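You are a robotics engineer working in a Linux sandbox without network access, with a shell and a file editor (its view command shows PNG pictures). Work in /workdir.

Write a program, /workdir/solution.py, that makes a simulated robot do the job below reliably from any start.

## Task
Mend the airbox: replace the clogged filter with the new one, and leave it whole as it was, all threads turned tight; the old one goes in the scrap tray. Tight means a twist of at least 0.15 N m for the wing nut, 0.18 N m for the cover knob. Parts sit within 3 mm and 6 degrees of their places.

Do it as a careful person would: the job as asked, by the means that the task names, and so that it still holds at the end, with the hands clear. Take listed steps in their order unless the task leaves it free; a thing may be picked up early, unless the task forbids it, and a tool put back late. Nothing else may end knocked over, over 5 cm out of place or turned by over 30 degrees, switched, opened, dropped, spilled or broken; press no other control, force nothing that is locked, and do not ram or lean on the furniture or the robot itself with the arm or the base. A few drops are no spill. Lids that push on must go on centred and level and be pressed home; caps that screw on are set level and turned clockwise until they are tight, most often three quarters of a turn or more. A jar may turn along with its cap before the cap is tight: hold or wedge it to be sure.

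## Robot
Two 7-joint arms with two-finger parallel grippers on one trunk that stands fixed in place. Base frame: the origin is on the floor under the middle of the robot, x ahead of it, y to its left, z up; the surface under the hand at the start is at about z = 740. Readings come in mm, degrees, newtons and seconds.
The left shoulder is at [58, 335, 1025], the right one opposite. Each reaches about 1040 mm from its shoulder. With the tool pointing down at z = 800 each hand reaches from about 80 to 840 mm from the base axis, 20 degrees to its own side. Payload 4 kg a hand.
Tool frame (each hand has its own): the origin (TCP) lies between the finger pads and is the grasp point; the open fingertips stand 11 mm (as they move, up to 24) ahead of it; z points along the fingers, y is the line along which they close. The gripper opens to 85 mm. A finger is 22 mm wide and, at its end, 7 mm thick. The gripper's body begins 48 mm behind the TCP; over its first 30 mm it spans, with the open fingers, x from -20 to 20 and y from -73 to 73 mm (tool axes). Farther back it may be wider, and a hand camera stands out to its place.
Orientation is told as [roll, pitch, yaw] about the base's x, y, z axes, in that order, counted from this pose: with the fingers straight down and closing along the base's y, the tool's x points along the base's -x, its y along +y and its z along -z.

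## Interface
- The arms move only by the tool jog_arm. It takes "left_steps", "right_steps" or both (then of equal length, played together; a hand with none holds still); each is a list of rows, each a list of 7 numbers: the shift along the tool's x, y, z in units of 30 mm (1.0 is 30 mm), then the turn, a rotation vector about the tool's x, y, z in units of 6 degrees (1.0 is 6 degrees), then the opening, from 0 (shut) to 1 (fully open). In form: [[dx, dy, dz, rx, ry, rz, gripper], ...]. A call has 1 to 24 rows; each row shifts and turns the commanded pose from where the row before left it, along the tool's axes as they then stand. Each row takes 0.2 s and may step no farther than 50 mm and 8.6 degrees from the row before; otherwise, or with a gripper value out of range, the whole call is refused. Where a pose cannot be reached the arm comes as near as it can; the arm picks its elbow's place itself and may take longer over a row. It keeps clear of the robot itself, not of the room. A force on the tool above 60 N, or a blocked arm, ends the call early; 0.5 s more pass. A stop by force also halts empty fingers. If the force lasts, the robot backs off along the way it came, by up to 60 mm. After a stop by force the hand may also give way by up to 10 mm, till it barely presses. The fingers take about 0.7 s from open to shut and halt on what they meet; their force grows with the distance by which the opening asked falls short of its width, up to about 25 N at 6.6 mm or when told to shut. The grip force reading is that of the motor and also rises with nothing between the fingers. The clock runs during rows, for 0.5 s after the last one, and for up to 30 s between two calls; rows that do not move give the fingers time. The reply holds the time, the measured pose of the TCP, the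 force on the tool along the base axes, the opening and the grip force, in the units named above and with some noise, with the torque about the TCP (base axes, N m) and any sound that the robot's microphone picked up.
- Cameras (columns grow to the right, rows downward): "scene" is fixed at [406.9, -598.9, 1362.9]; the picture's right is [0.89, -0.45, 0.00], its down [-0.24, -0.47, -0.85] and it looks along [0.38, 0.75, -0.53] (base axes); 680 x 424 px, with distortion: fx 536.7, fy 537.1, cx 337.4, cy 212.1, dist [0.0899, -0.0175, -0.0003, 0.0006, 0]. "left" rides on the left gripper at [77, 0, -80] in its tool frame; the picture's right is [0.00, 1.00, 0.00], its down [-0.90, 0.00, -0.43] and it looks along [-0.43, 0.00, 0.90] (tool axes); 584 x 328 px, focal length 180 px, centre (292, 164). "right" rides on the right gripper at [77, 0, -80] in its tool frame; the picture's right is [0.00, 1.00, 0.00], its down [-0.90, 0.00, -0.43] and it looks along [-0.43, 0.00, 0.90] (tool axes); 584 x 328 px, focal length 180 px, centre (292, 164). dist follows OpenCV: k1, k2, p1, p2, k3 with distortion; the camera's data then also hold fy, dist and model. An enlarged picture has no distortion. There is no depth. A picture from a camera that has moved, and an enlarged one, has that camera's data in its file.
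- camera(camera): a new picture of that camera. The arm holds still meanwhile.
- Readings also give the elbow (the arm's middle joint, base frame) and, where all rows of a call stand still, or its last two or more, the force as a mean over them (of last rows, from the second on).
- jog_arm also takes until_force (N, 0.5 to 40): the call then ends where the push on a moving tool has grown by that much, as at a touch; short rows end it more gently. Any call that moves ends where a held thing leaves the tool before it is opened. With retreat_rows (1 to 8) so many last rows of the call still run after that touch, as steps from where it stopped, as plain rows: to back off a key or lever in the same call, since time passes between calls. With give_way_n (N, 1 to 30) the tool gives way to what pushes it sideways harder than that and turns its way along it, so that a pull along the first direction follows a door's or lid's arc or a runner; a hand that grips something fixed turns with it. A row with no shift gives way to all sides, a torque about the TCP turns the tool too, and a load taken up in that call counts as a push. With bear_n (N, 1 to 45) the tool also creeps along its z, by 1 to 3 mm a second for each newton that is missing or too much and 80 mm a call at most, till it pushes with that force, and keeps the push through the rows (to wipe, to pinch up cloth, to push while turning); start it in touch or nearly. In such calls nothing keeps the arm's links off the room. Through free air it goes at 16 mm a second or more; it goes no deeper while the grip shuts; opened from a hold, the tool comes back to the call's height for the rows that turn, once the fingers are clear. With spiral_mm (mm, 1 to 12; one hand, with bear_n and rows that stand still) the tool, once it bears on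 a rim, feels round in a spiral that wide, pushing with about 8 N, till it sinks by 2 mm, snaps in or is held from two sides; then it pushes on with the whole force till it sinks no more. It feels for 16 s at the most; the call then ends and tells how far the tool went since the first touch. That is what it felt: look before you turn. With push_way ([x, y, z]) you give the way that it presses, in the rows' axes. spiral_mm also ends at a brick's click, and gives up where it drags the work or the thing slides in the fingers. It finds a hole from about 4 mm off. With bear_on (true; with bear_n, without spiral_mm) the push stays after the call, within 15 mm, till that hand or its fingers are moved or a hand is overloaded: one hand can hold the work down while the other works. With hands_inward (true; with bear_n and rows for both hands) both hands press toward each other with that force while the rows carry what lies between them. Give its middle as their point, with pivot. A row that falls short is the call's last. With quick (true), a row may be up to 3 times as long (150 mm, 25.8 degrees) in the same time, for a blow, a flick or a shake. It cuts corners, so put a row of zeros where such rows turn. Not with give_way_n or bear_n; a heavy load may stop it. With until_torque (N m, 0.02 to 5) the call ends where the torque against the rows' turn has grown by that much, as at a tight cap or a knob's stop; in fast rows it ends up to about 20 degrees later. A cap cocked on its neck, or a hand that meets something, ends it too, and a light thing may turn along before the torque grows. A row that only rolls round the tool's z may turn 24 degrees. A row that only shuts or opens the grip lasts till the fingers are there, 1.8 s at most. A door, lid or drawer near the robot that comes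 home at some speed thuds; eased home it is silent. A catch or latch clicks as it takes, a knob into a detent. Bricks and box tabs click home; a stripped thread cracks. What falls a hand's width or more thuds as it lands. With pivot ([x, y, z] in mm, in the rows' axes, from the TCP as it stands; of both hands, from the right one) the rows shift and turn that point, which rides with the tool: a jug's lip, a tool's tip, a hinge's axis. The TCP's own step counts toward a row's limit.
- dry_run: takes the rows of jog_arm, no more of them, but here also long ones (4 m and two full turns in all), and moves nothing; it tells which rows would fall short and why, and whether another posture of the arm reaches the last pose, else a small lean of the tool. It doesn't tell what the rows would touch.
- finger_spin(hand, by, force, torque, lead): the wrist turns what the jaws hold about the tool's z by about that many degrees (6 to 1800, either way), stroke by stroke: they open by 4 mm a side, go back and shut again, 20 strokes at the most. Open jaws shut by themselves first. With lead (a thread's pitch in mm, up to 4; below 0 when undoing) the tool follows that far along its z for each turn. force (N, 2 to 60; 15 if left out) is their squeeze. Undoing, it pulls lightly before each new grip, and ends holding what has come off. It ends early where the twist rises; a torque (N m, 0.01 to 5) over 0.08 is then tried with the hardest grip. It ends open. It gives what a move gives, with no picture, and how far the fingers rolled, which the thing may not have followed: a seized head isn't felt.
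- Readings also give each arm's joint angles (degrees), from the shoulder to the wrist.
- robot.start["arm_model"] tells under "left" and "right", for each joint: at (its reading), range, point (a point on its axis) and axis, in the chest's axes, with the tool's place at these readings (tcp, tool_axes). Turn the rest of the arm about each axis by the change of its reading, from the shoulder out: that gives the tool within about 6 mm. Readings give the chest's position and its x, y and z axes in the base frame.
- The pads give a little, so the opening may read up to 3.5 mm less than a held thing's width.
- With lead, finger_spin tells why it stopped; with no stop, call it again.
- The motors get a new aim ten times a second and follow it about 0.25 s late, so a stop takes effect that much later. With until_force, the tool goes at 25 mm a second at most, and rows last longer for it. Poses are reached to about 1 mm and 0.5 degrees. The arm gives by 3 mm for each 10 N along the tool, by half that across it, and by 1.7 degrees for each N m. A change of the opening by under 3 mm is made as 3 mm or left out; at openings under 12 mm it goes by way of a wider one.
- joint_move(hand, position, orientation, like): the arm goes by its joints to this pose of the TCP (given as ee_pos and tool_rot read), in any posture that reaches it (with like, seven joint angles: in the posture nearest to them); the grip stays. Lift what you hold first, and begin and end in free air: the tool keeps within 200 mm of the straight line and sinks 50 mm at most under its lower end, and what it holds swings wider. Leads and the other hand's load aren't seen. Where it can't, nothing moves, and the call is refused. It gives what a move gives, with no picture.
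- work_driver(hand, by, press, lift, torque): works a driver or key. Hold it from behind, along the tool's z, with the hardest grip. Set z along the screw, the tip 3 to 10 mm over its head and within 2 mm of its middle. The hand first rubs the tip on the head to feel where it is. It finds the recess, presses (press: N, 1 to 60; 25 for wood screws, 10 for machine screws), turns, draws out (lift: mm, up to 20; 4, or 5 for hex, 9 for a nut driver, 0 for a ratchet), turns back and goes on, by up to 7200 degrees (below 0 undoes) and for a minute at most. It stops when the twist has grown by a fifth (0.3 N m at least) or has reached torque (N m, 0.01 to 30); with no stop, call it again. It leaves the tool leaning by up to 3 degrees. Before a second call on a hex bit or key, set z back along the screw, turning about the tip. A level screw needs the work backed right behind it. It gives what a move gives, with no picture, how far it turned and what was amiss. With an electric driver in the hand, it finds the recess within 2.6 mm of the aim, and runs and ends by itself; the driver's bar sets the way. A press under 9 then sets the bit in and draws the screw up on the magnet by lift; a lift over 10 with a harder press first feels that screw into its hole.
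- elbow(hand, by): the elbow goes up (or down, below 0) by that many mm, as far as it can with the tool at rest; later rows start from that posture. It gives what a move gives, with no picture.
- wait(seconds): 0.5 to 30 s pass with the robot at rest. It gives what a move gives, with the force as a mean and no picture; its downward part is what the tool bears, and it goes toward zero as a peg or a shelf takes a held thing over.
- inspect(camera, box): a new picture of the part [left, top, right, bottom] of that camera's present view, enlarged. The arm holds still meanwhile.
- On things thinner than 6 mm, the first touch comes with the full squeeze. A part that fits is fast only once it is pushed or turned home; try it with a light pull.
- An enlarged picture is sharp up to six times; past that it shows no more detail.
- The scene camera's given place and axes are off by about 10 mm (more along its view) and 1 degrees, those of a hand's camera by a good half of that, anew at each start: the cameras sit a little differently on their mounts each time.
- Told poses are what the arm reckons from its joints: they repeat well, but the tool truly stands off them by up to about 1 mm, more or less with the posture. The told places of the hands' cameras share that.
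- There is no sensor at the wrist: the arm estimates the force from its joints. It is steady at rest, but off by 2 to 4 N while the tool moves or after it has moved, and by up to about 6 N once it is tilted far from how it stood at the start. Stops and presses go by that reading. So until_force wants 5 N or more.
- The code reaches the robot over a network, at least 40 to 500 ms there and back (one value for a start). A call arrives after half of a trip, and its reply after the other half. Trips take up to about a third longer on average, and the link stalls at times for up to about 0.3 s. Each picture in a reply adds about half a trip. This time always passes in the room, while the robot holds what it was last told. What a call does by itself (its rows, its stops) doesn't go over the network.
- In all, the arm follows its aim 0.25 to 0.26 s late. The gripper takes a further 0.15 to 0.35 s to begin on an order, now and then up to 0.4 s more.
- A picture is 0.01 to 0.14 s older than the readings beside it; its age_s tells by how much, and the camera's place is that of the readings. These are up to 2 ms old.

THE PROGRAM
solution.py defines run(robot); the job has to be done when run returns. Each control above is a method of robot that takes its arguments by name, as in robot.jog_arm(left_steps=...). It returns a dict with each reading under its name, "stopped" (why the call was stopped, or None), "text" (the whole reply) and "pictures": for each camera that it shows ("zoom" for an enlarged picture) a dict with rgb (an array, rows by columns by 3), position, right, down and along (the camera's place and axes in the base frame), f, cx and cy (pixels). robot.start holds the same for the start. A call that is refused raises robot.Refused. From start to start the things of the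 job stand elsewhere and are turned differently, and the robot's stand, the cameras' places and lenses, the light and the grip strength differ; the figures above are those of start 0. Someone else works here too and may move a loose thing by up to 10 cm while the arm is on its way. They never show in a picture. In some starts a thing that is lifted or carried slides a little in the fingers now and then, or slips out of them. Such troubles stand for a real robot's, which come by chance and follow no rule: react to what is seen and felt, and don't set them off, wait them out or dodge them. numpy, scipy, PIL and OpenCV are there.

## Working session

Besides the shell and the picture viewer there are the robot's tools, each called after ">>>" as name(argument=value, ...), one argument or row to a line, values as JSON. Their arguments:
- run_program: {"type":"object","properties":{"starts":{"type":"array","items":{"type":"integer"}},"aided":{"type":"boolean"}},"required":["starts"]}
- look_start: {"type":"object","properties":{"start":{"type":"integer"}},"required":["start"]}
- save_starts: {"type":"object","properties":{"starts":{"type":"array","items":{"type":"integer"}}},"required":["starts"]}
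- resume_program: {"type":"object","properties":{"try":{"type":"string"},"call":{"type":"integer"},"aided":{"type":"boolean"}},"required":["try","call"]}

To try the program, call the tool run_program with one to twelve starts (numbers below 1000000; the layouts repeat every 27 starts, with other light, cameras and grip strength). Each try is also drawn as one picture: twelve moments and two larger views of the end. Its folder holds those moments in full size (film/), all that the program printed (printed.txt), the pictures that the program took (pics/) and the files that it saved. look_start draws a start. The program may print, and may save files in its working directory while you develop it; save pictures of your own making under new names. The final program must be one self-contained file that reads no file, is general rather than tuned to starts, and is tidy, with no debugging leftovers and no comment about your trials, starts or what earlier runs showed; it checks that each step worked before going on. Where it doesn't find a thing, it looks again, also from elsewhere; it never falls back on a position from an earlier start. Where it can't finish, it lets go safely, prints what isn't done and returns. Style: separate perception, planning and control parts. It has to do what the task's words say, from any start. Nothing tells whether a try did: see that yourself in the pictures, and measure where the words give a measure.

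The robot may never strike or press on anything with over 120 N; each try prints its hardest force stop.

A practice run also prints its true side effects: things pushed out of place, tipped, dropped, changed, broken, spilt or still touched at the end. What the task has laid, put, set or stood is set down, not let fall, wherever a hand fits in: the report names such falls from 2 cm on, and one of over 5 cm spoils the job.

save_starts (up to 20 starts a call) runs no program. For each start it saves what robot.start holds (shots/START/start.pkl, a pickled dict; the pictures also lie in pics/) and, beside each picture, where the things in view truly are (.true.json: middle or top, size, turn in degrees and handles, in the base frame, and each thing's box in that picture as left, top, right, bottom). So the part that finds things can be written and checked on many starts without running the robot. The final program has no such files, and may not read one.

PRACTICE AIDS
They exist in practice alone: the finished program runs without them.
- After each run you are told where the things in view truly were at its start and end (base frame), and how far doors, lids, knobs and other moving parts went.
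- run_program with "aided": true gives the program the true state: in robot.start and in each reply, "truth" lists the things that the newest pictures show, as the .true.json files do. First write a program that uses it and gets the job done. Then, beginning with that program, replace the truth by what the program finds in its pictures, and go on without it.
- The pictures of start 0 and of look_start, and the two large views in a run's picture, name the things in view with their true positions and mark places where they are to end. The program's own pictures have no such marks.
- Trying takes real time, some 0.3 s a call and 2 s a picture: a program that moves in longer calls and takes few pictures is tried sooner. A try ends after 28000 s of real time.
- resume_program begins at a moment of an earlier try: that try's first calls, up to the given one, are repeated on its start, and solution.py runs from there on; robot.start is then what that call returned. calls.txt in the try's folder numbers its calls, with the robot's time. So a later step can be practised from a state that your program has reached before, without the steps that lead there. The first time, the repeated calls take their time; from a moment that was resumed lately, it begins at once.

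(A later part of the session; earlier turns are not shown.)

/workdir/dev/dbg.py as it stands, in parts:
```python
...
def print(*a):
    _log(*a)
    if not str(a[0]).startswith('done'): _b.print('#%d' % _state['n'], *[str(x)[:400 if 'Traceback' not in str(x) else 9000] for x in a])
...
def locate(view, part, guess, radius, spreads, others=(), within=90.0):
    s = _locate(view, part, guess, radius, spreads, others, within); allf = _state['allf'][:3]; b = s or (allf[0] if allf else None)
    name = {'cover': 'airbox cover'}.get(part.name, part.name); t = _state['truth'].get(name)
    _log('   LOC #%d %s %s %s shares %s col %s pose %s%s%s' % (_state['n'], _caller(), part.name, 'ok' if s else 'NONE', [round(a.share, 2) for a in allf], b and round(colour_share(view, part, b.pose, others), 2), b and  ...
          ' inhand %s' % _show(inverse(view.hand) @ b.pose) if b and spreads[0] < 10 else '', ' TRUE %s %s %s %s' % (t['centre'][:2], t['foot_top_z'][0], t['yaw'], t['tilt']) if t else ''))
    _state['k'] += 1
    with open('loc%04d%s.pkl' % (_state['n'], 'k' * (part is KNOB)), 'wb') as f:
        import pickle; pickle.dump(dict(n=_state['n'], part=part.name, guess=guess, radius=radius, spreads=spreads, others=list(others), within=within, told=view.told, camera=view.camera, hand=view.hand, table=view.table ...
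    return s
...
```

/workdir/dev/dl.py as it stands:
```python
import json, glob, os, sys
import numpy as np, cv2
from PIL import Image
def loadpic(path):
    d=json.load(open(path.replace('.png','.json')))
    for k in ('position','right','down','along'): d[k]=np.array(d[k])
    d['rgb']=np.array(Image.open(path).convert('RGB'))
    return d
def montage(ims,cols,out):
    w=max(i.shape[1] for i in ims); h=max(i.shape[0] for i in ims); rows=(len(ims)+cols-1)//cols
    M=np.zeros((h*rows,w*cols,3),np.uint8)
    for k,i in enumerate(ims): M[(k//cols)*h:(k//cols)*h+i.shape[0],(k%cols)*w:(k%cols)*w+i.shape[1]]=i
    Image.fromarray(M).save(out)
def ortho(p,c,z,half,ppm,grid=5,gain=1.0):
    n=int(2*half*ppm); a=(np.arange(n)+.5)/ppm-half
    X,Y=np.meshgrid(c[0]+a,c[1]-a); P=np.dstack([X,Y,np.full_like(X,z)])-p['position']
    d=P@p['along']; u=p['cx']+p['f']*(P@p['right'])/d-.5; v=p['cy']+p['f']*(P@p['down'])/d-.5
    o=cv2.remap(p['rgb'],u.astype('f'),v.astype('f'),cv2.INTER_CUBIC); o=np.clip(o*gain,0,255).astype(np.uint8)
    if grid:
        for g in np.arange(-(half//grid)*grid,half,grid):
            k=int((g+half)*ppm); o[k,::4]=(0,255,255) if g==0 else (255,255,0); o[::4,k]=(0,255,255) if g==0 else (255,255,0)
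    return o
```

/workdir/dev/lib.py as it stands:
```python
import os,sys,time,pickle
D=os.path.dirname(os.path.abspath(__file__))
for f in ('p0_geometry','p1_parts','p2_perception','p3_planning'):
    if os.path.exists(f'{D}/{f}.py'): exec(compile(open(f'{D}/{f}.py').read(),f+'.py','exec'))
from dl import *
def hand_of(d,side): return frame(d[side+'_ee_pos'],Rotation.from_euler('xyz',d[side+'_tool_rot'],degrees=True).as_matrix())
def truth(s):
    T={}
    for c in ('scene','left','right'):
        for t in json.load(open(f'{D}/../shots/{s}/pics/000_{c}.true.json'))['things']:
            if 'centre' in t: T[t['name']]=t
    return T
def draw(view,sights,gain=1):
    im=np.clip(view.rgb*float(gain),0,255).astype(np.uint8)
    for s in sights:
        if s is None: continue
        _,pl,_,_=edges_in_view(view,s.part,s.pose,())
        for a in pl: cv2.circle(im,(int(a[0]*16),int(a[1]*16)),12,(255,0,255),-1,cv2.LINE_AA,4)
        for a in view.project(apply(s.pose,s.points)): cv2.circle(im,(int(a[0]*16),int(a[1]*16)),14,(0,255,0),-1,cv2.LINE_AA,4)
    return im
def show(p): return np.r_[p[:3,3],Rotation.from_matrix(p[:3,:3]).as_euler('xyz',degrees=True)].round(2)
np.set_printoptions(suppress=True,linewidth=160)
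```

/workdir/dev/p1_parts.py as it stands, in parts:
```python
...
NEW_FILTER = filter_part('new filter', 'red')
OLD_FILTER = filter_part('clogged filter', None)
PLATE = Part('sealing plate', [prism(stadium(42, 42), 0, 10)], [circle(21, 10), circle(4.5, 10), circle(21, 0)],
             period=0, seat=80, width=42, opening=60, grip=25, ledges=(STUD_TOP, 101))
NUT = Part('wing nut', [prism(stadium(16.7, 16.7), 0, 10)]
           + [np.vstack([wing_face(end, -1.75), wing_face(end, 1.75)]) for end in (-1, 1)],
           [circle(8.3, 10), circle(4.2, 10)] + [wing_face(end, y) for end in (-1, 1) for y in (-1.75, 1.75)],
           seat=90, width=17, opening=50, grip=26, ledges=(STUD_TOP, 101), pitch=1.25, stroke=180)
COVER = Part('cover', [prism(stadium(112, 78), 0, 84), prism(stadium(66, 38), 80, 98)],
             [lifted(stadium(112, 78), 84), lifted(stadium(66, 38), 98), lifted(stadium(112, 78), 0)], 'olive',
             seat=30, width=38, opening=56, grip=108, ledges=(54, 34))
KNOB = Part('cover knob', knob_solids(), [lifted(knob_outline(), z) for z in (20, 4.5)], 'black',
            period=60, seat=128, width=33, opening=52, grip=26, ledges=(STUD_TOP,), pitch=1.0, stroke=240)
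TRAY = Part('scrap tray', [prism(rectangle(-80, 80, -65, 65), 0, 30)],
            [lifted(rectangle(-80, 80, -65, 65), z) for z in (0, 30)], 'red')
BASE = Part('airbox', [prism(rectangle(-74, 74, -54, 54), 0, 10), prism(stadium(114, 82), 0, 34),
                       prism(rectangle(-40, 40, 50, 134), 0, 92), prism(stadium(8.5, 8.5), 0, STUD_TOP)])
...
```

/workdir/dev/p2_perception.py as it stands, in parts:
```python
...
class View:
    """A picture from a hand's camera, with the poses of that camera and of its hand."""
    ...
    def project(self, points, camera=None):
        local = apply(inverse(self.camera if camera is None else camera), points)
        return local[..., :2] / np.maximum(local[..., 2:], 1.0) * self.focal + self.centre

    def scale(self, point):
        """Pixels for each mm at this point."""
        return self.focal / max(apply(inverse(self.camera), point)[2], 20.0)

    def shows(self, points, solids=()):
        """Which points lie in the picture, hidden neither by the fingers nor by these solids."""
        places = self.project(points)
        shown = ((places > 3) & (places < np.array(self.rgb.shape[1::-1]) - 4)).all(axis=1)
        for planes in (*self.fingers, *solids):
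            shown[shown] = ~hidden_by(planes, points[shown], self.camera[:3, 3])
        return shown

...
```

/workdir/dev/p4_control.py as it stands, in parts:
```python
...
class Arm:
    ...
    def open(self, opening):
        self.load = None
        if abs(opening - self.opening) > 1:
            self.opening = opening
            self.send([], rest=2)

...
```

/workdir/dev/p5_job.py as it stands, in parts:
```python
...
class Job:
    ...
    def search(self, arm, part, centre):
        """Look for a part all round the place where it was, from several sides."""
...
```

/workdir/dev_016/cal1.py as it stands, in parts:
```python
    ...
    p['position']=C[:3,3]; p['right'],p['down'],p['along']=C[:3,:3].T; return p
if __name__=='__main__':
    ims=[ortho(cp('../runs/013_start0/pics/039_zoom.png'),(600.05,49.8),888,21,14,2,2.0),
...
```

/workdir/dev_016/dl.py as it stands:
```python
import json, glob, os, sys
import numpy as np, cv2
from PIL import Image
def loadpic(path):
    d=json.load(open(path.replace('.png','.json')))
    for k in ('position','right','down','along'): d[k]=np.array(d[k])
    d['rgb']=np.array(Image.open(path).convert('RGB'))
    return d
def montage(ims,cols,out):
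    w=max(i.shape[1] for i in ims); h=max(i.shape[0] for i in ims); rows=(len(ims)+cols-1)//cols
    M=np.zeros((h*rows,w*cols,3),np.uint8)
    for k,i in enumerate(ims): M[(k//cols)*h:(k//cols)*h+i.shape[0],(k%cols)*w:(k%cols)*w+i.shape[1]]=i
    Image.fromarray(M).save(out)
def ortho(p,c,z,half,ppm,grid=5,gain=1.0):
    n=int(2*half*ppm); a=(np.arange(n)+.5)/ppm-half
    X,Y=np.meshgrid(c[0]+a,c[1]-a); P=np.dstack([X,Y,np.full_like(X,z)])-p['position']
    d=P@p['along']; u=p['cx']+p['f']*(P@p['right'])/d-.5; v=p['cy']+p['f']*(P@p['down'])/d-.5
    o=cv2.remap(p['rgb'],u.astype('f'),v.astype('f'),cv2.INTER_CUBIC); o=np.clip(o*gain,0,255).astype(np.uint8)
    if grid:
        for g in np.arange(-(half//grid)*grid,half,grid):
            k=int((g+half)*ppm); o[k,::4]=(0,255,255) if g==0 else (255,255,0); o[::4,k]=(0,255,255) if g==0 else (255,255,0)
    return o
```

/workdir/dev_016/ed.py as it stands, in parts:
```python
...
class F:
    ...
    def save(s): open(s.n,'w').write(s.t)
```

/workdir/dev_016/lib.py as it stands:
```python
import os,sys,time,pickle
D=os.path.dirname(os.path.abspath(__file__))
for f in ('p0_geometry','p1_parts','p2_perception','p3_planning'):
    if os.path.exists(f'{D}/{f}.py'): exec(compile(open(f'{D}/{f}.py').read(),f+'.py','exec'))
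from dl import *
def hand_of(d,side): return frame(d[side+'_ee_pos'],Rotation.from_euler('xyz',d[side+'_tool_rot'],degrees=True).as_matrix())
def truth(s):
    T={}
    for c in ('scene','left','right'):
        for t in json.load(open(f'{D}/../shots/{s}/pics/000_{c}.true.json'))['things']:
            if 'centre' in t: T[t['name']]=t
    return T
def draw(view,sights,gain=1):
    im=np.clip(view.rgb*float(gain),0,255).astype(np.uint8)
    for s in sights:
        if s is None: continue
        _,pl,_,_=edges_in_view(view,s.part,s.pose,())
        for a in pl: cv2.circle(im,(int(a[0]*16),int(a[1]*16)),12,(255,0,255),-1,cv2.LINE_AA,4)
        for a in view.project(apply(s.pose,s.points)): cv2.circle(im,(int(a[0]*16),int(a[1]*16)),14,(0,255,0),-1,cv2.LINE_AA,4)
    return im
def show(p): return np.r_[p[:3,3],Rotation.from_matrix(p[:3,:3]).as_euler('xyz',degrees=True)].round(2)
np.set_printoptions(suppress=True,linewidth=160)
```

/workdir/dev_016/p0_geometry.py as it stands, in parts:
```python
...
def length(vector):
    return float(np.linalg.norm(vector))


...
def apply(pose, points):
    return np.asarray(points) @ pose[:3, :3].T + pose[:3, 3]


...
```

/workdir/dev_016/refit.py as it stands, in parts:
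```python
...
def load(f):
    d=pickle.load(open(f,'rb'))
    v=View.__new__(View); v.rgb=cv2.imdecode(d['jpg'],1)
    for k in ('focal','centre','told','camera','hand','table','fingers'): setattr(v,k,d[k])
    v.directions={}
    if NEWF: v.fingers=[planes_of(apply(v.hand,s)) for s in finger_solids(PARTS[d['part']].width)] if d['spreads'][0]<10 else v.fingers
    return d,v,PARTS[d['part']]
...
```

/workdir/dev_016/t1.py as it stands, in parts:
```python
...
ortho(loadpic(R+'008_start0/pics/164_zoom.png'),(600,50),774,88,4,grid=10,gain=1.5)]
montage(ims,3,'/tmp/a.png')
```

```bash
cd /workdir/dev && cat > drops.py <<'EOF'
from lib import *
import glob
from PIL import Image
PARTS={p.name:p for p in (NEW_FILTER,OLD_FILTER,PLATE,NUT,COVER,KNOB,TRAY,BASE)}
def load_view(d):
    v=View.__new__(View); v.rgb=cv2.imdecode(d['jpg'],1)
    for k in ('focal','centre','told','camera','hand','table','fingers'): setattr(v,k,d[k])
    v.directions={}; return v
def samples(pat='02[0-9]'):
    for f in sorted(glob.glob(f'/workdir/runs/{pat}*/drop*.pkl')):
        d=pickle.load(open(f,'rb')); t=d['truth'].get({'cover':'airbox cover'}.get(d['part'],d['part']))
        d['t']=t; d['id']=f.split('/')[-2][9:]+':'+f[-8:-4].lstrip('0')
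        d['near']=bool(t) and t['centre'][2]>735 and t['centre'][2]<890 and length(np.array(t['centre'][:2])-d['centre'])<170
        yield d
def crop(v,c,r,S=200):
    mid=v.project(np.array(c,float)); R=r*v.scale(np.array(c,float)); M=np.array([[1,0,R-mid[0]],[0,1,R-mid[1]]])*S/2/R
    return cv2.warpAffine(np.clip(v.rgb*(190/np.percentile(v.rgb,90)),0,255).astype(np.uint8),M,(S,S),flags=cv2.INTER_CUBIC),M
if __name__=='__main__':
    ims=[]
    for d in samples():
        t=d['t']
        if not t or t['centre'][2]<735 or t['tilt']<=10 or t['centre'][2]>890: continue
        V=[load_view(v) for v in d['views']]; c=np.array(t['centre'],float)
        V=[v for v in V if v.shows(c[None])[0]]
        if not V: print('out of view',d['id'],d['part']); continue
        V.sort(key=lambda v:-v.scale(c))
        for v in (V+V)[:2]:
            im,_=crop(v,c,1.5*PARTS[d['part']].radius); cv2.putText(im,'%s %d'%(d['id'],t['tilt']),(2,12),0,.4,(255,255,0)); ims.append(im)
    while len(ims)%6: ims.append(ims[0]*0)
    Image.fromarray(np.vstack([np.hstack(ims[i:i+6]) for i in range(0,len(ims),6)])).save('/tmp/a.png')
EOF
python3 drops.py
```

```text
out of view 1:143 cover
out of view 13:134 cover
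out of view 2:134 cover
out of view 33:203 cover
```

View /tmp/a.png

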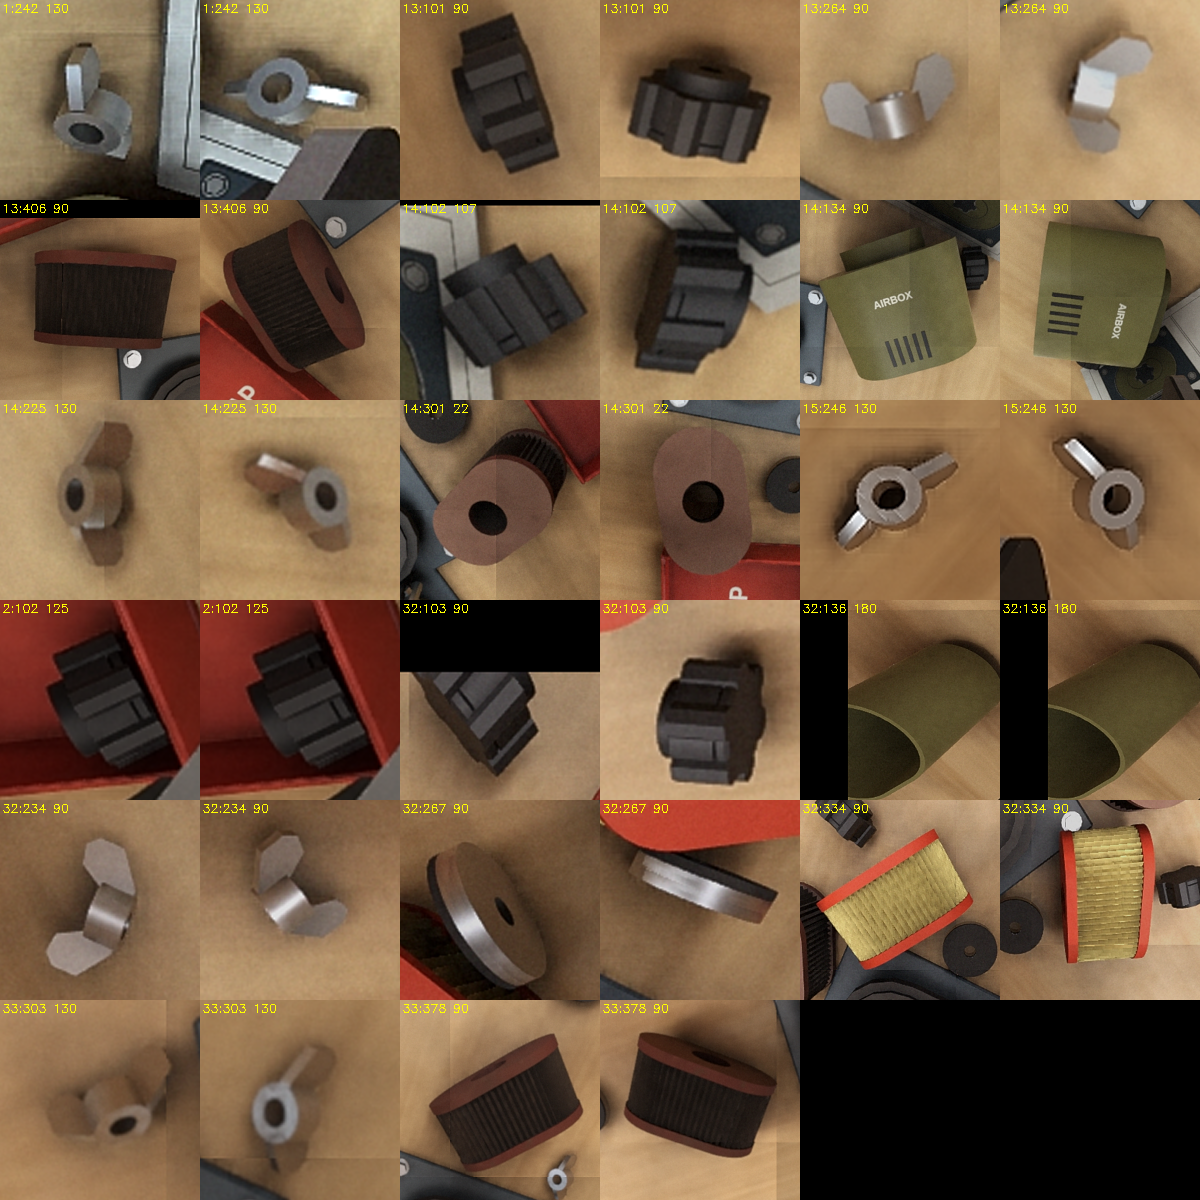

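```bash
cd /workdir/dev && cat > /tmp/t.py <<'EOF'
import sys; sys.path.insert(0,'/workdir/dev')
from drops import *
import refit,re
ims=[]
for f in sorted(glob.glob('/workdir/runs/017*/loc*.pkl')):
    d=pickle.load(open(f,'rb'))
    if d['part']=='sealing plate' and d['ok'] and d['spreads'][0]>10 and d['pose'][2,3]<760 or (d['part']=='sealing plate' and d['ok'] and len(ims)%3==0):
        _,v,p=refit.load(f); ims.append(crop(v,apply(d['pose'],[0,0,5]),30,150)[0])
ims=ims[:16]
for d in samples():
    t=d['truth'].get('sealing plate')
    if t and t['centre'][2]<770 and t['centre'][2]>735 and (t['tilt']>5):
        c=np.array(t['centre'],float)
        for v in map(load_view,d['views']):
            if v.shows(c[None])[0] and len(ims)<32 and v.scale(c)>1.7: im=crop(v,c,30,150)[0]; cv2.putText(im,'%s %d'%(d['id'],t['tilt']),(2,12),0,.4,(255,255,0)); ims.append(im)
while len(ims)%8: ims.append(ims[0]*0)
Image.fromarray(np.vstack([np.hstack(ims[i:i+8]) for i in range(0,len(ims),8)])).save('/tmp/a.png')
for f in sorted(glob.glob('/workdir/runs/017*/printed.txt')):
    out=[]
    for l in open(f):
        m=re.search(r'check_hold (.*?) (ok|NONE) shares \[([\d.]+).*inhand (\[.*?\])',l)
        if m:
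            h=eval(m[4]); g=PARTS[m[1]].grip
            if abs(h[0])>1.2 or abs(h[2]+g)>1.2 or abs(h[4])>1.2 or (m[2]=='NONE' and 'knob' not in m[1]): out.append((m[1][:7],m[2],m[3],h[0],round(h[2]+g,1),h[4]))
    print(f[18:26],out)
EOF
python3 /tmp/t.py
```

```text
start1/p []
start10/ [('clogged', 'ok', '0.92', 0.52, -1.9, 0.47)]
start11/ [('clogged', 'ok', '0.9', 0.39, 3.7, -0.04), ('cover k', 'ok', '0.64', 1.22, -1.0, -0.22)]
start12/ [('clogged', 'ok', '0.97', 1.23, -0.3, -0.23), ('cover', 'ok', '0.92', 0.08, -3.5, -0.1), ('cover k', 'NONE', '0.58', -0.25, -1.2, 0.12)]
start2/p []
start3/p [('cover k', 'ok', '0.62', 1.21, -0.2, 0.01)]
start4/p [('clogged', 'ok', '0.95', -0.13, -2.2, 0.05)]
start5/p [('cover k', 'ok', '0.65', 0.45, -1.4, -0.16)]
start6/p []
start7/p []
start8/p []
start9/p []
```

View /tmp/a.png

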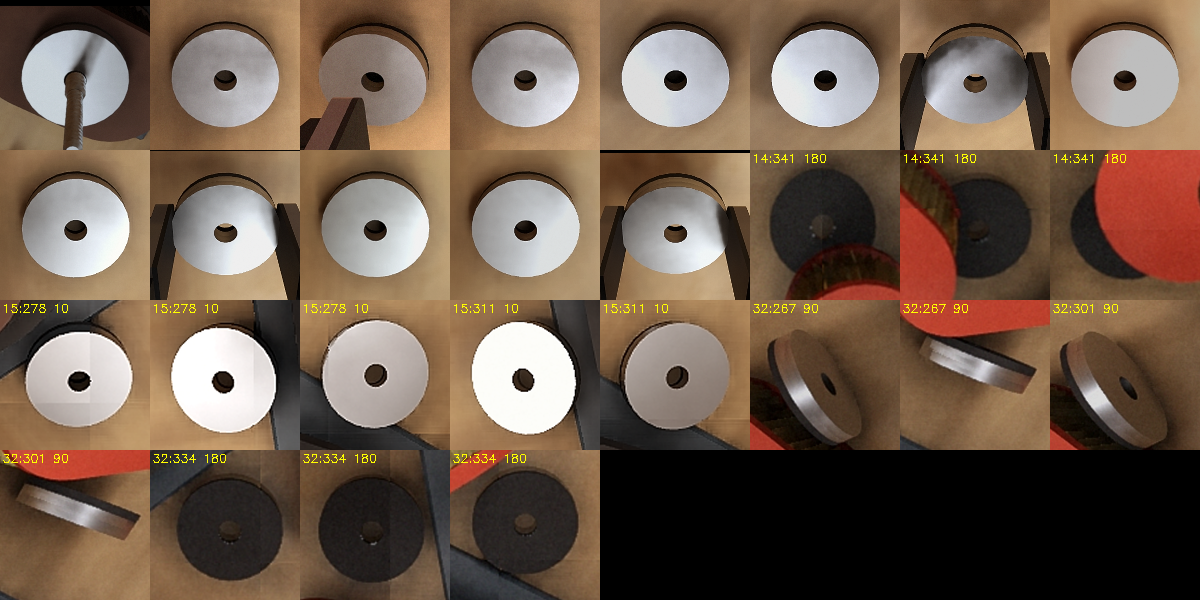

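```bash
cd /workdir/dev && wc -l *.py *.sh && cat p0_geometry.py p1_parts.py
```

```text
    54 cal0.py
    16 cal1.py
    27 cal2.py
    27 col.py
    56 dbg.py
    22 dl.py
    30 drops.py
    17 e1.py
    10 e2.py
    34 e3.py
    12 e4.py
    55 e5.py
    48 e6.py
    21 e7.py
    15 e8.py
    35 e9.py
     8 ed.py
    41 exp_drop.py
    23 exp_joint.py
    59 explib.py
    22 lib.py
    10 mont.py
   144 p0_geometry.py
    96 p1_parts.py
   296 p2_perception.py
   217 p3_planning.py
   187 p4_control.py
   493 p5_job.py
    22 refit.py
     9 t1.py
    27 t2.py
    18 t3.py
    17 vw.py
     5 build.sh
    14 pr.sh
  2187 total
"""Mend the airbox: replace its clogged filter and put it together again.

From the bottom up the stud carries the filter, the sealing plate, the wing nut, the cover and the knob.  The hand
nearest to the airbox does all the work on the stud; the other one passes the filters where that hand can't reach.

Lengths are in mm, angles in degrees.  A pose is a 4 x 4 matrix in the base frame.  A part's frame has its origin in
the middle of its underside, x along its length and z up.  A hand's frame has its origin at the TCP and is the tool
frame turned half round its y: z points up the fingers, so that a hand and the part it holds have the same axes.
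"""
import math
from dataclasses import dataclass, field
from functools import cached_property

import cv2
import numpy as np
from scipy import ndimage
from scipy.spatial import ConvexHull
from scipy.spatial.transform import Rotation


class Trouble(Exception):
    """A step did not work, and the job can't go on."""


class Mishap(Trouble):
    """A part was missed or has slipped; it has to be looked for and taken again."""


# ======================================================================================================================
# Geometry
# ======================================================================================================================

def wrap(angle, period=360.0):
    return (angle + period / 2) % period - period / 2


def heading(angle):
    return np.array([math.cos(math.radians(angle)), math.sin(math.radians(angle))])


def bearing(vector):
    return math.degrees(math.atan2(vector[1], vector[0]))


def length(vector):
    return float(np.linalg.norm(vector))


def turn(vector):
    return Rotation.from_rotvec(vector, degrees=True).as_matrix()


def frame(position, rotation):
    pose = np.eye(4)
    pose[:3, :3], pose[:3, 3] = rotation, position
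    return pose


def level_pose(xy, z, yaw):
    return frame([xy[0], xy[1], z], turn([0, 0, yaw]))


def nudge(step):
    """The pose change for a shift and a rotation vector, given as six numbers."""
    return frame(step[:3], turn(step[3:]))


def steps_of(change):
    """The six numbers that nudge takes for this pose change."""
    return np.concatenate([change[:3, 3], Rotation.from_matrix(change[:3, :3]).as_rotvec(degrees=True)])


def moved(pose, dx=0.0, dy=0.0, dz=0.0):
    return frame(pose[:3, 3] + [dx, dy, dz], pose[:3, :3])


def at_height(pose, z):
    return moved(pose, dz=z - pose[2, 3])


def apply(pose, points):
    return np.asarray(points) @ pose[:3, :3].T + pose[:3, 3]


def inverse(pose):
    return frame(-pose[:3, :3].T @ pose[:3, 3], pose[:3, :3].T)


def xy_of(pose):
    return pose[:2, 3]


def yaw_of(pose):
    return bearing([pose[0, 0] + pose[1, 1], pose[1, 0] - pose[0, 1]])


def tilt_of(pose):
    return math.degrees(math.acos(min(1.0, max(-1.0, pose[2, 2]))))


def stadium(long, wide, count=16):
    """The outline of an oval with straight sides; a circle where it is as long as wide."""
    arc = np.array([heading(a) for a in np.linspace(-90, 90, count + 1)]) * wide / 2 + [(long - wide) / 2, 0]
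    return np.vstack([arc, -arc])


def rectangle(x0, x1, y0, y1):
    return np.array([[x0, y0], [x1, y0], [x1, y1], [x0, y1]], float)


def lifted(outline, z):
    return np.column_stack([outline, np.full(len(outline), float(z))])


def prism(outline, z0, z1):
    return np.vstack([lifted(outline, z0), lifted(outline, z1)])


def along_line(line, spacing):
    """Evenly spaced points on a closed line, and its direction at each of them."""
    sides = np.roll(line, -1, axis=0) - line
    sizes = np.linalg.norm(sides, axis=1)
    ends = np.cumsum(sizes)
    marks = np.arange(spacing / 2, ends[-1], spacing)
    index = np.searchsorted(ends, marks)
    tangents = sides[index] / sizes[index, None]
    return line[index] + tangents * (marks - ends[index] + sizes[index])[:, None], tangents


def planes_of(corners):
    """The half spaces (n . p + d <= 0) of the convex hull of some corners."""
    return np.unique(ConvexHull(corners).equations.round(5), axis=0)


def hidden_by(planes, points, eye):
    """Which points have this convex solid between them and the eye."""
    start = points @ planes[:, :3].T + planes[:, 3] + 0.25
    slope = (eye - points) @ planes[:, :3].T
    crossing = -start / np.where(np.abs(slope) < 1e-9, 1e-9, slope)
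    enter = np.where(slope < 0, crossing, 0.0).max(axis=1)
    leave = np.where(slope >= 0, crossing, 1.0).min(axis=1)
    return np.maximum(enter, 0.0) < np.minimum(leave, 1.0)


# ======================================================================================================================
# The things of the job
# ======================================================================================================================

TABLE = 740.0
STUD_TOP = 138.0            # over the table
TRAY_FLOOR = 4.0


@dataclass(eq=False)
class Part:
    name: str
    solids: list            # convex pieces, each given by its corners
    lines: list = ()        # closed lines that show as edges in a picture
    colour: str = None      # what its top looks like; bare metal mirrors whatever is around
    period: float = 180.0   # the turn after which it looks the same; 0 for a round one
    seat: float = 0.0       # its underside over the table, when it is home on the stud
    width: float = 0.0      # between the pads
    opening: float = 0.0    # of the jaws, to come and go
    grip: float = 0.0       # the TCP over its underside
    ledges: tuple = ()      # heights of its underside at which it can catch on its way down the stud
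    pitch: float = 0.0      # of its thread
    stroke: float = 0.0     # how far one grip turns it
    planes: list = field(init=False)

    def __post_init__(self):
        corners = np.vstack(self.solids)
        self.height = corners[:, 2].max()
        self.radius = np.linalg.norm(corners[:, :2], axis=1).max()
        self.planes = [planes_of(solid) for solid in self.solids]
        samples = [along_line(line, self.radius / 18) for line in self.lines]
        if samples:
            self.points, self.tangents = (np.vstack(column) for column in zip(*samples))

    def planes_at(self, pose):
        return [planes @ inverse(pose) for planes in self.planes]


def circle(radius, z):
    return lifted(stadium(2 * radius, 2 * radius), z)


def knob_outline():
    angles = np.arange(0, 360, 2.5)
    off_lobe = np.radians(wrap(angles, 60))
    lobe = 13.5 * np.cos(off_lobe) + np.sqrt(np.maximum(4.78 ** 2 - (13.5 * np.sin(off_lobe)) ** 2, 0))
    return np.array([heading(a) for a in angles]) * np.maximum(lobe, 14.3)[:, None]


def knob_solids():
    lobes = [apply(level_pose([0, 0], 0, angle), prism(stadium(36.4, 9.4), 4.5, 20)) for angle in (0, 60, 120)]
    return [prism(stadium(28.4, 28.4), 4.5, 20), prism(stadium(18, 18), 0, 5), *lobes]


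def wing_face(end, y):
    profile = [(6.2, 10), (10.4, 17), (15.8, 18), (18.9, 15.7), (18.9, 8), (9.2, 1.2), (6.2, 1.2)]
    return np.array([(end * x, y, z) for x, z in profile])


def filter_part(name, colour):
    outline = stadium(88, 54)
    return Part(name, [prism(outline, 0, 50)], [lifted(outline, 50), circle(12.5, 50), lifted(outline, 0)], colour,
                seat=30, width=54, opening=66, grip=65, ledges=(34,))


NEW_FILTER = filter_part('new filter', 'red')
OLD_FILTER = filter_part('clogged filter', None)
PLATE = Part('sealing plate', [prism(stadium(42, 42), 0, 10)], [circle(21, 10), circle(4.5, 10), circle(21, 0)],
             period=0, seat=80, width=42, opening=60, grip=25, ledges=(STUD_TOP, 101))
NUT = Part('wing nut', [prism(stadium(16.7, 16.7), 0, 10)]
           + [np.vstack([wing_face(end, -1.75), wing_face(end, 1.75)]) for end in (-1, 1)],
           [circle(8.3, 10), circle(4.2, 10)] + [wing_face(end, y) for end in (-1, 1) for y in (-1.75, 1.75)],
           seat=90, width=17, opening=50, grip=26, ledges=(STUD_TOP, 101), pitch=1.25, stroke=180)
COVER = Part('cover', [prism(stadium(112, 78), 0, 84), prism(stadium(66, 38), 80, 98)],
             [lifted(stadium(112, 78), 84), lifted(stadium(66, 38), 98), lifted(stadium(112, 78), 0)], 'olive',
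             seat=30, width=38, opening=56, grip=108, ledges=(54, 34))
KNOB = Part('cover knob', knob_solids(), [lifted(knob_outline(), z) for z in (20, 4.5)], 'black',
            period=60, seat=128, width=33, opening=52, grip=26, ledges=(STUD_TOP,), pitch=1.0, stroke=240)
TRAY = Part('scrap tray', [prism(rectangle(-80, 80, -65, 65), 0, 30)],
            [lifted(rectangle(-80, 80, -65, 65), z) for z in (0, 30)], 'red')
BASE = Part('airbox', [prism(rectangle(-74, 74, -54, 54), 0, 10), prism(stadium(114, 82), 0, 34),
                       prism(rectangle(-40, 40, 50, 134), 0, 92), prism(stadium(8.5, 8.5), 0, STUD_TOP)])
STACK = (KNOB, COVER, NUT, PLATE)


def finger_solids(opening):
    """The fingers and the gripper's body in the hand's frame, a little oversize."""
    tip = -24.5 + 13.0 * (opening / 85) ** 3
    solids = [prism(rectangle(-22, 22, -75, 75), 42, 110)]
    for side in (-1, 1):
        inner, outer, link = side * opening / 2, side * (opening / 2 + 14), side * (opening / 2 + 38)
        solids.append(prism(rectangle(-11.5, 11.5, inner, outer), tip + 2, tip + 50))
        solids.append(prism(rectangle(-18, 18, inner + 3 * side, link), tip + 38, tip + 60))
    return solids
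```

```bash
cd /workdir/dev && cat p2_perception.py
```

```text
# ======================================================================================================================
# Perception
# ======================================================================================================================

# Bounds on log(red / green), log(green / blue) and log(brightness), less those of the table top.
COLOURS = {'wood': ((-0.08, 0.30), (-0.14, 0.28), (-1.10, 0.60)),
           'red': ((0.34, 2.00), (-0.60, 0.25), (-1.50, 0.50)),
           'olive': ((-0.35, -0.08), (-0.14, 0.25), (-1.00, 0.40)),
           'black': ((-0.35, 0.15), (-0.60, -0.10), (-3.00, -0.25))}
SURE = 0.60                 # the share of a part's edges that has to show for it to count as seen

# How far a part is likely to be from where it is expected: shifts along, and turns about, its x, y and z.
STANDING = np.array([50, 50, 0.2, 0.01, 0.01, 90])
ANY_HEIGHT = np.array([50, 50, 10, 0.01, 0.01, 90])
HELD = np.array([1.5, 0.1, 0.5, 0.05, 0.7, 0.3])
CAMERA_ERROR = np.array([4, 4, 8, 0.7, 0.7, 0.7])
CAMERA_MOUNT = frame([-76.9, 0, 80.2], turn([0, -25.5, 0]) @ [[0, 1, 0], [1, 0, 0], [0, 0, -1]])


def tints_of(rgb):
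    logs = np.log(cv2.blur(rgb.astype(np.float32), (2, 2)) + 8)
    return np.dstack([logs[..., 0] - logs[..., 1], logs[..., 1] - logs[..., 2], logs.mean(axis=2)])


def table_tint(rgb):
    """The tint of the table top in a wide picture; it stands in for a white balance."""
    tints = tints_of(rgb).reshape(-1, 3)
    warm = tints[(tints[:, 0] > 0.08) & (tints[:, 1] > 0.18) & (tints[:, 2] > 4.0)]
    return np.median(warm if len(warm) else tints, axis=0)


def camera_pose(picture):
    left, _, right = np.linalg.svd(np.column_stack([picture['right'], picture['down'], picture['along']]))
    return frame(picture['position'], left @ right)


def pixels_at(image, places):
    places = places.astype(np.float32)
    return cv2.remap(image, places[..., 0], places[..., 1], cv2.INTER_LINEAR, borderMode=cv2.BORDER_REPLICATE)


class View:
    """A picture from a hand's camera, with the poses of that camera and of its hand."""

    def __init__(self, picture, error, table, opening):
        self.rgb, self.focal = np.asarray(picture['rgb']), picture['f']
        self.centre = np.array([picture['cx'], picture['cy']]) - 0.5
        self.told = camera_pose(picture)
        self.camera = self.told @ error
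        self.hand = self.told @ inverse(CAMERA_MOUNT)
        self.table = table
        self.fingers = [planes_of(apply(self.hand, solid)) for solid in finger_solids(opening)]
        self.directions = {}

    @cached_property
    def logs(self):
        return np.log(self.rgb.astype(np.float32) + 15)

    @cached_property
    def smooth(self):
        return cv2.GaussianBlur(self.logs, (0, 0), 0.8)

    @cached_property
    def grain(self):
        return float(np.median(np.linalg.norm(np.diff(self.smooth, axis=1), axis=2)))

    @cached_property
    def tints(self):
        return tints_of(self.rgb) - self.table

    def project(self, points, camera=None):
        local = apply(inverse(self.camera if camera is None else camera), points)
        return local[..., :2] / np.maximum(local[..., 2:], 1.0) * self.focal + self.centre

    def scale(self, point):
        """Pixels for each mm at this point."""
        return self.focal / max(apply(inverse(self.camera), point)[2], 20.0)

    def shows(self, points, solids=()):
        """Which points lie in the picture, hidden neither by the fingers nor by these solids."""
        places = self.project(points)
        shown = ((places > 3) & (places < np.array(self.rgb.shape[1::-1]) - 4)).all(axis=1)
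        for planes in (*self.fingers, *solids):
            shown[shown] = ~hidden_by(planes, points[shown], self.camera[:3, 3])
        return shown

    def has_colour(self, points, colour):
        low, high = np.array(COLOURS[colour]).T
        places = np.clip(self.project(points).round(), 0, np.array(self.rgb.shape[1::-1]) - 1).astype(int)
        tints = self.tints[places[..., 1], places[..., 0]]
        return ((tints > low) & (tints < high)).all(axis=-1)

    def edge_directions(self, blur):
        """For each pixel, cosine and sine of twice the angle across its edge; near zero where there is none."""
        if blur not in self.directions:
            image = cv2.GaussianBlur(self.logs, (0, 0), blur)
            dy, dx = np.gradient(image, axis=(0, 1))
            xx, yy, xy = (dx * dx).sum(axis=2), (dy * dy).sum(axis=2), (dx * dy).sum(axis=2)
            strength = xx + yy + 4 * np.median(xx + yy) + (0.025 / blur) ** 2
            self.directions[blur] = np.dstack([(xx - yy) / strength, 2 * xy / strength]).astype(np.float32)
        return self.directions[blur]


@dataclass
class Sighting:
    """A part's pose in a view, and the edges in the picture that bear it out."""
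    view: View
    part: Part
    pose: np.ndarray
    points: np.ndarray      # on the part's edges, in its own frame
    pixels: np.ndarray      # where they were found
    across: np.ndarray      # the way across each edge in the picture
    share: float            # of the edges that should show, how many lie where they should

    def misses(self, pose, camera=None):
        return ((self.view.project(apply(pose, self.points), camera) - self.pixels) * self.across).sum(axis=1)


def edges_in_view(view, part, pose, others):
    """The part's edge points that show at this pose, where they show, and the ways along and across them.

    There are none if too much of the part is hidden to tell it by.
    """
    eye = apply(inverse(pose), view.camera[:3, 3])
    shown = ~np.any([hidden_by(planes, part.points, eye) for planes in part.planes], axis=0)
    facing = shown.sum()
    shown[shown] = view.shows(apply(pose, part.points[shown]), others)
    shown &= shown.sum() > 0.5 * facing
    points = part.points[shown]
    places = view.project(apply(pose, points))
    along = view.project(apply(pose, points + 0.3 * part.tangents[shown])) - places
    along /= np.maximum(np.linalg.norm(along, axis=1, keepdims=True), 1e-9)
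    return points, places, along, along[:, ::-1] * [-1, 1]


def match_edges(view, part, pose, others, reach):
    """Look across each of the part's edges, so many pixels either way, for an edge in the picture."""
    points, places, along, across = edges_in_view(view, part, pose, others)
    if not len(points):
        return Sighting(view, part, pose, points, places, across, 0.0)
    offsets = np.arange(-reach - 2, reach + 2.01, 0.5)
    lines = places[:, None] + offsets[None, :, None] * across[:, None]
    strips = [pixels_at(view.smooth, lines + shift * along[:, None]) for shift in (-1.5, 0, 1.5)]
    profile = sum(strips) / 3
    slope = np.linalg.norm(profile[:, 2:] - profile[:, :-2], axis=2)
    sideways = np.linalg.norm(strips[2] - strips[0], axis=2)[:, 1:-1] / 3
    offsets = offsets[1:-1]
    peaks = (slope == ndimage.maximum_filter1d(slope, 7, axis=1)) & (np.abs(offsets) <= reach)
    peaks &= (slope > max(0.02, 2.0 * view.grain)) & (sideways < 0.6 * slope)
    merit = peaks * np.sqrt(slope) * np.exp(-(offsets / reach) ** 2)
    found = np.flatnonzero(merit.max(axis=1) > 0)
    best = merit[found].argmax(axis=1)
    before, top, after = (slope[found, best + step] for step in (-1, 0, 1))
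    offset = offsets[best] + 0.25 * (before - after) / (before - 2 * top + after - 1e-9)
    tolerance = max(1.0, 0.02 * part.radius * view.scale(pose[:3, 3]))
    return Sighting(view, part, pose, points[found], places[found] + offset[:, None] * across[found], across[found],
                    float((np.abs(offset) < tolerance).sum() / len(points)))


def solve(misses, start, spreads, noise, worth):
    """Robust least squares: the values, most likely within their spreads of zero, that make the misses small.

    The misses along an edge share their errors, so all of them together count for no more than their worth.
    """
    values = np.array(start, float)
    for _ in range(6):
        now = misses(values)
        slopes = np.column_stack([(misses(values + step) - now) / 1e-3 for step in 1e-3 * np.eye(len(values))])
        weights = worth / len(now) / (1 + (now / noise) ** 2)
        doubts = 1 / (spreads ** 2 + values ** 2 / 3)
        normal = slopes.T @ (slopes * weights[:, None]) + np.diag(doubts)
        values -= np.linalg.solve(normal, slopes.T @ (weights * now) + doubts * values)
    return values


def search_step(view, part, pose):
    return max(part.radius / 20, 1.2 / view.scale(pose[:3, 3]))


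def fit(view, part, guess, start, spreads, others=()):
    """Draw the part's edges onto those of the picture, from a start that is nearly right."""
    scale = view.scale(start[:3, 3])
    step = search_step(view, part, start) * scale
    worth = 12 / max(0.5, 0.12 * scale) ** 2
    values = steps_of(inverse(guess) @ start)
    for reach in (2.5 * step, 1.6 * step, step, 0.6 * step, 0):
        reach = max(round(reach), 2)
        sighting = match_edges(view, part, guess @ nudge(values), others, reach)
        if len(sighting.points) < 12:
            return sighting
        values = solve(lambda v: sighting.misses(guess @ nudge(v)), values, spreads, max(0.5, reach / 5), worth)
    return match_edges(view, part, guess @ nudge(values), others, 2)


def placements(view, part, guess, radius, turns, others):
    """Slide and turn the part's outline over the picture; gives (merit, pose) of the best place for each turn."""
    step = search_step(view, part, guess)
    marks = np.arange(-(radius // step), radius // step + 1) * step
    shifts = np.array([(x, y, 0.0) for x in marks for y in marks if math.hypot(x, y) <= radius])
    directions = view.edge_directions(max(1, round(0.6 * step * view.scale(guess[:3, 3]))))
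    found = []
    for angle in turns:
        pose = guess @ nudge([0, 0, 0, 0, 0, angle])
        points, _, _, across = edges_in_view(view, part, pose, others)
        if not len(points):
            continue
        points, across = points[::2], across[::2]
        wanted = np.column_stack([across[:, 0] ** 2 - across[:, 1] ** 2, 2 * across[:, 0] * across[:, 1]])
        seen = pixels_at(directions, view.project(apply(pose, points)[None] + shifts[:, None]))
        merit = (seen * wanted).sum(axis=(1, 2)) / (len(points) + 10)
        found.append((merit.max(), moved(pose, *shifts[merit.argmax()])))
    return found


def turns_of(part, within=90.0):
    within = min(within, part.period / 2)
    return np.arange(-within, within + 0.1, 6.0)


def best_apart(found, count, apart):
    """The best few of some (merit, pose), no two of them within this distance and 15 degrees."""
    kept = []
    for merit, pose in sorted(found, key=lambda item: -item[0]):
        if len(kept) < count and all(length(xy_of(pose) - xy_of(other)) > apart
                                     or (apart < 10 and abs(wrap(yaw_of(pose) - yaw_of(other))) > 15)
                                     for _, other in kept):
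            kept.append((merit, pose))
    return kept


def colour_share(view, part, pose, others=()):
    """How much of the part's top, just inside its rim, has the part's colour."""
    if part.colour is None:
        return 1.0
    rim = part.lines[0] if part is not TRAY else along_line(part.lines[1], 20)[0]
    points = apply(pose, rim * [0.8, 0.8, 1])
    shown = view.shows(points, [*part.planes_at(pose), *others])
    return float(view.has_colour(points[shown], part.colour).mean()) if shown.any() else 0.0


def fits_near(view, part, guess, radius, spreads, others, within):
    """The likeliest poses of the part near the guess, the best first."""
    found = []
    for dz in (0, -7, 7) if spreads[2] > 0.3 else (0,):
        found += best_apart(placements(view, part, moved(guess, dz=dz), radius, turns_of(part, within), others), 2, 3.0)
    sightings = [fit(view, part, guess, start, spreads, others) for _, start in found]
    return sorted(sightings, key=lambda sighting: -sighting.share)


def locate(view, part, guess, radius, spreads, others=(), within=90.0):
    """The part near the guess in a close view, or None."""
    for sighting in fits_near(view, part, guess, radius, spreads, others, within)[:1]:
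        if sighting.share >= SURE and colour_share(view, part, sighting.pose, others) > 0.25:
            return sighting
    return None


def candidates(view, part, centre, radius, z, others=()):
    """Where the part may stand at this height in a wide view, as (merit, pose)."""
    tile = max(18.0, 0.6 * part.radius)
    marks = np.arange(-radius, radius + 1, 1.4 * tile)
    spots = np.array([(x, y) for x in marks for y in marks if math.hypot(x, y) <= radius + tile]) + centre
    tops = lifted(spots, z + part.lines[0][0, 2])
    likely = view.shows(tops, others)
    if part.colour:
        patch = lifted(stadium(2, 2, 4), 0)[None] * np.array([0.35, 0.7])[:, None, None] * tile
        likely &= view.has_colour(tops[:, None] + patch.reshape(-1, 3), part.colour).mean(axis=1) > 0.15
    found = []
    for spot in spots[likely]:
        found += placements(view, part, level_pose(spot, z, 0), tile, turns_of(part)[::2], others)
    return [(merit * colour_share(view, part, pose, others), pose) for merit, pose in best_apart(found, 8, 15.0)]


def calibrate(sightings):
    """The camera's error on its mount, and the parts' poses, from sightings of parts that stood still."""
    poses = {}
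    for sighting in sightings:
        poses.setdefault(sighting.part, level_pose(xy_of(sighting.pose), TABLE + sighting.part.seat,
                                                   yaw_of(sighting.pose)))
    parts = list(poses)

    def placed(values, part):
        x, y, angle = values[6 + 3 * parts.index(part):][:3]
        return poses[part] @ nudge([x, y, 0, 0, 0, angle])

    def misses(values):
        error = nudge(values[:6])
        return np.concatenate([s.misses(placed(values, s.part), s.view.told @ error) for s in sightings])

    values = np.zeros(6 + 3 * len(parts))
    spreads = np.concatenate([CAMERA_ERROR, np.full(3 * len(parts), 20.0)])
    for noise in (20, 4, 1, 0.6):
        values = solve(misses, values, spreads, noise, 100 * len(sightings))
    return nudge(values[:6]), {part: placed(values, part) for part in parts}, float(np.median(np.abs(misses(values))))
```

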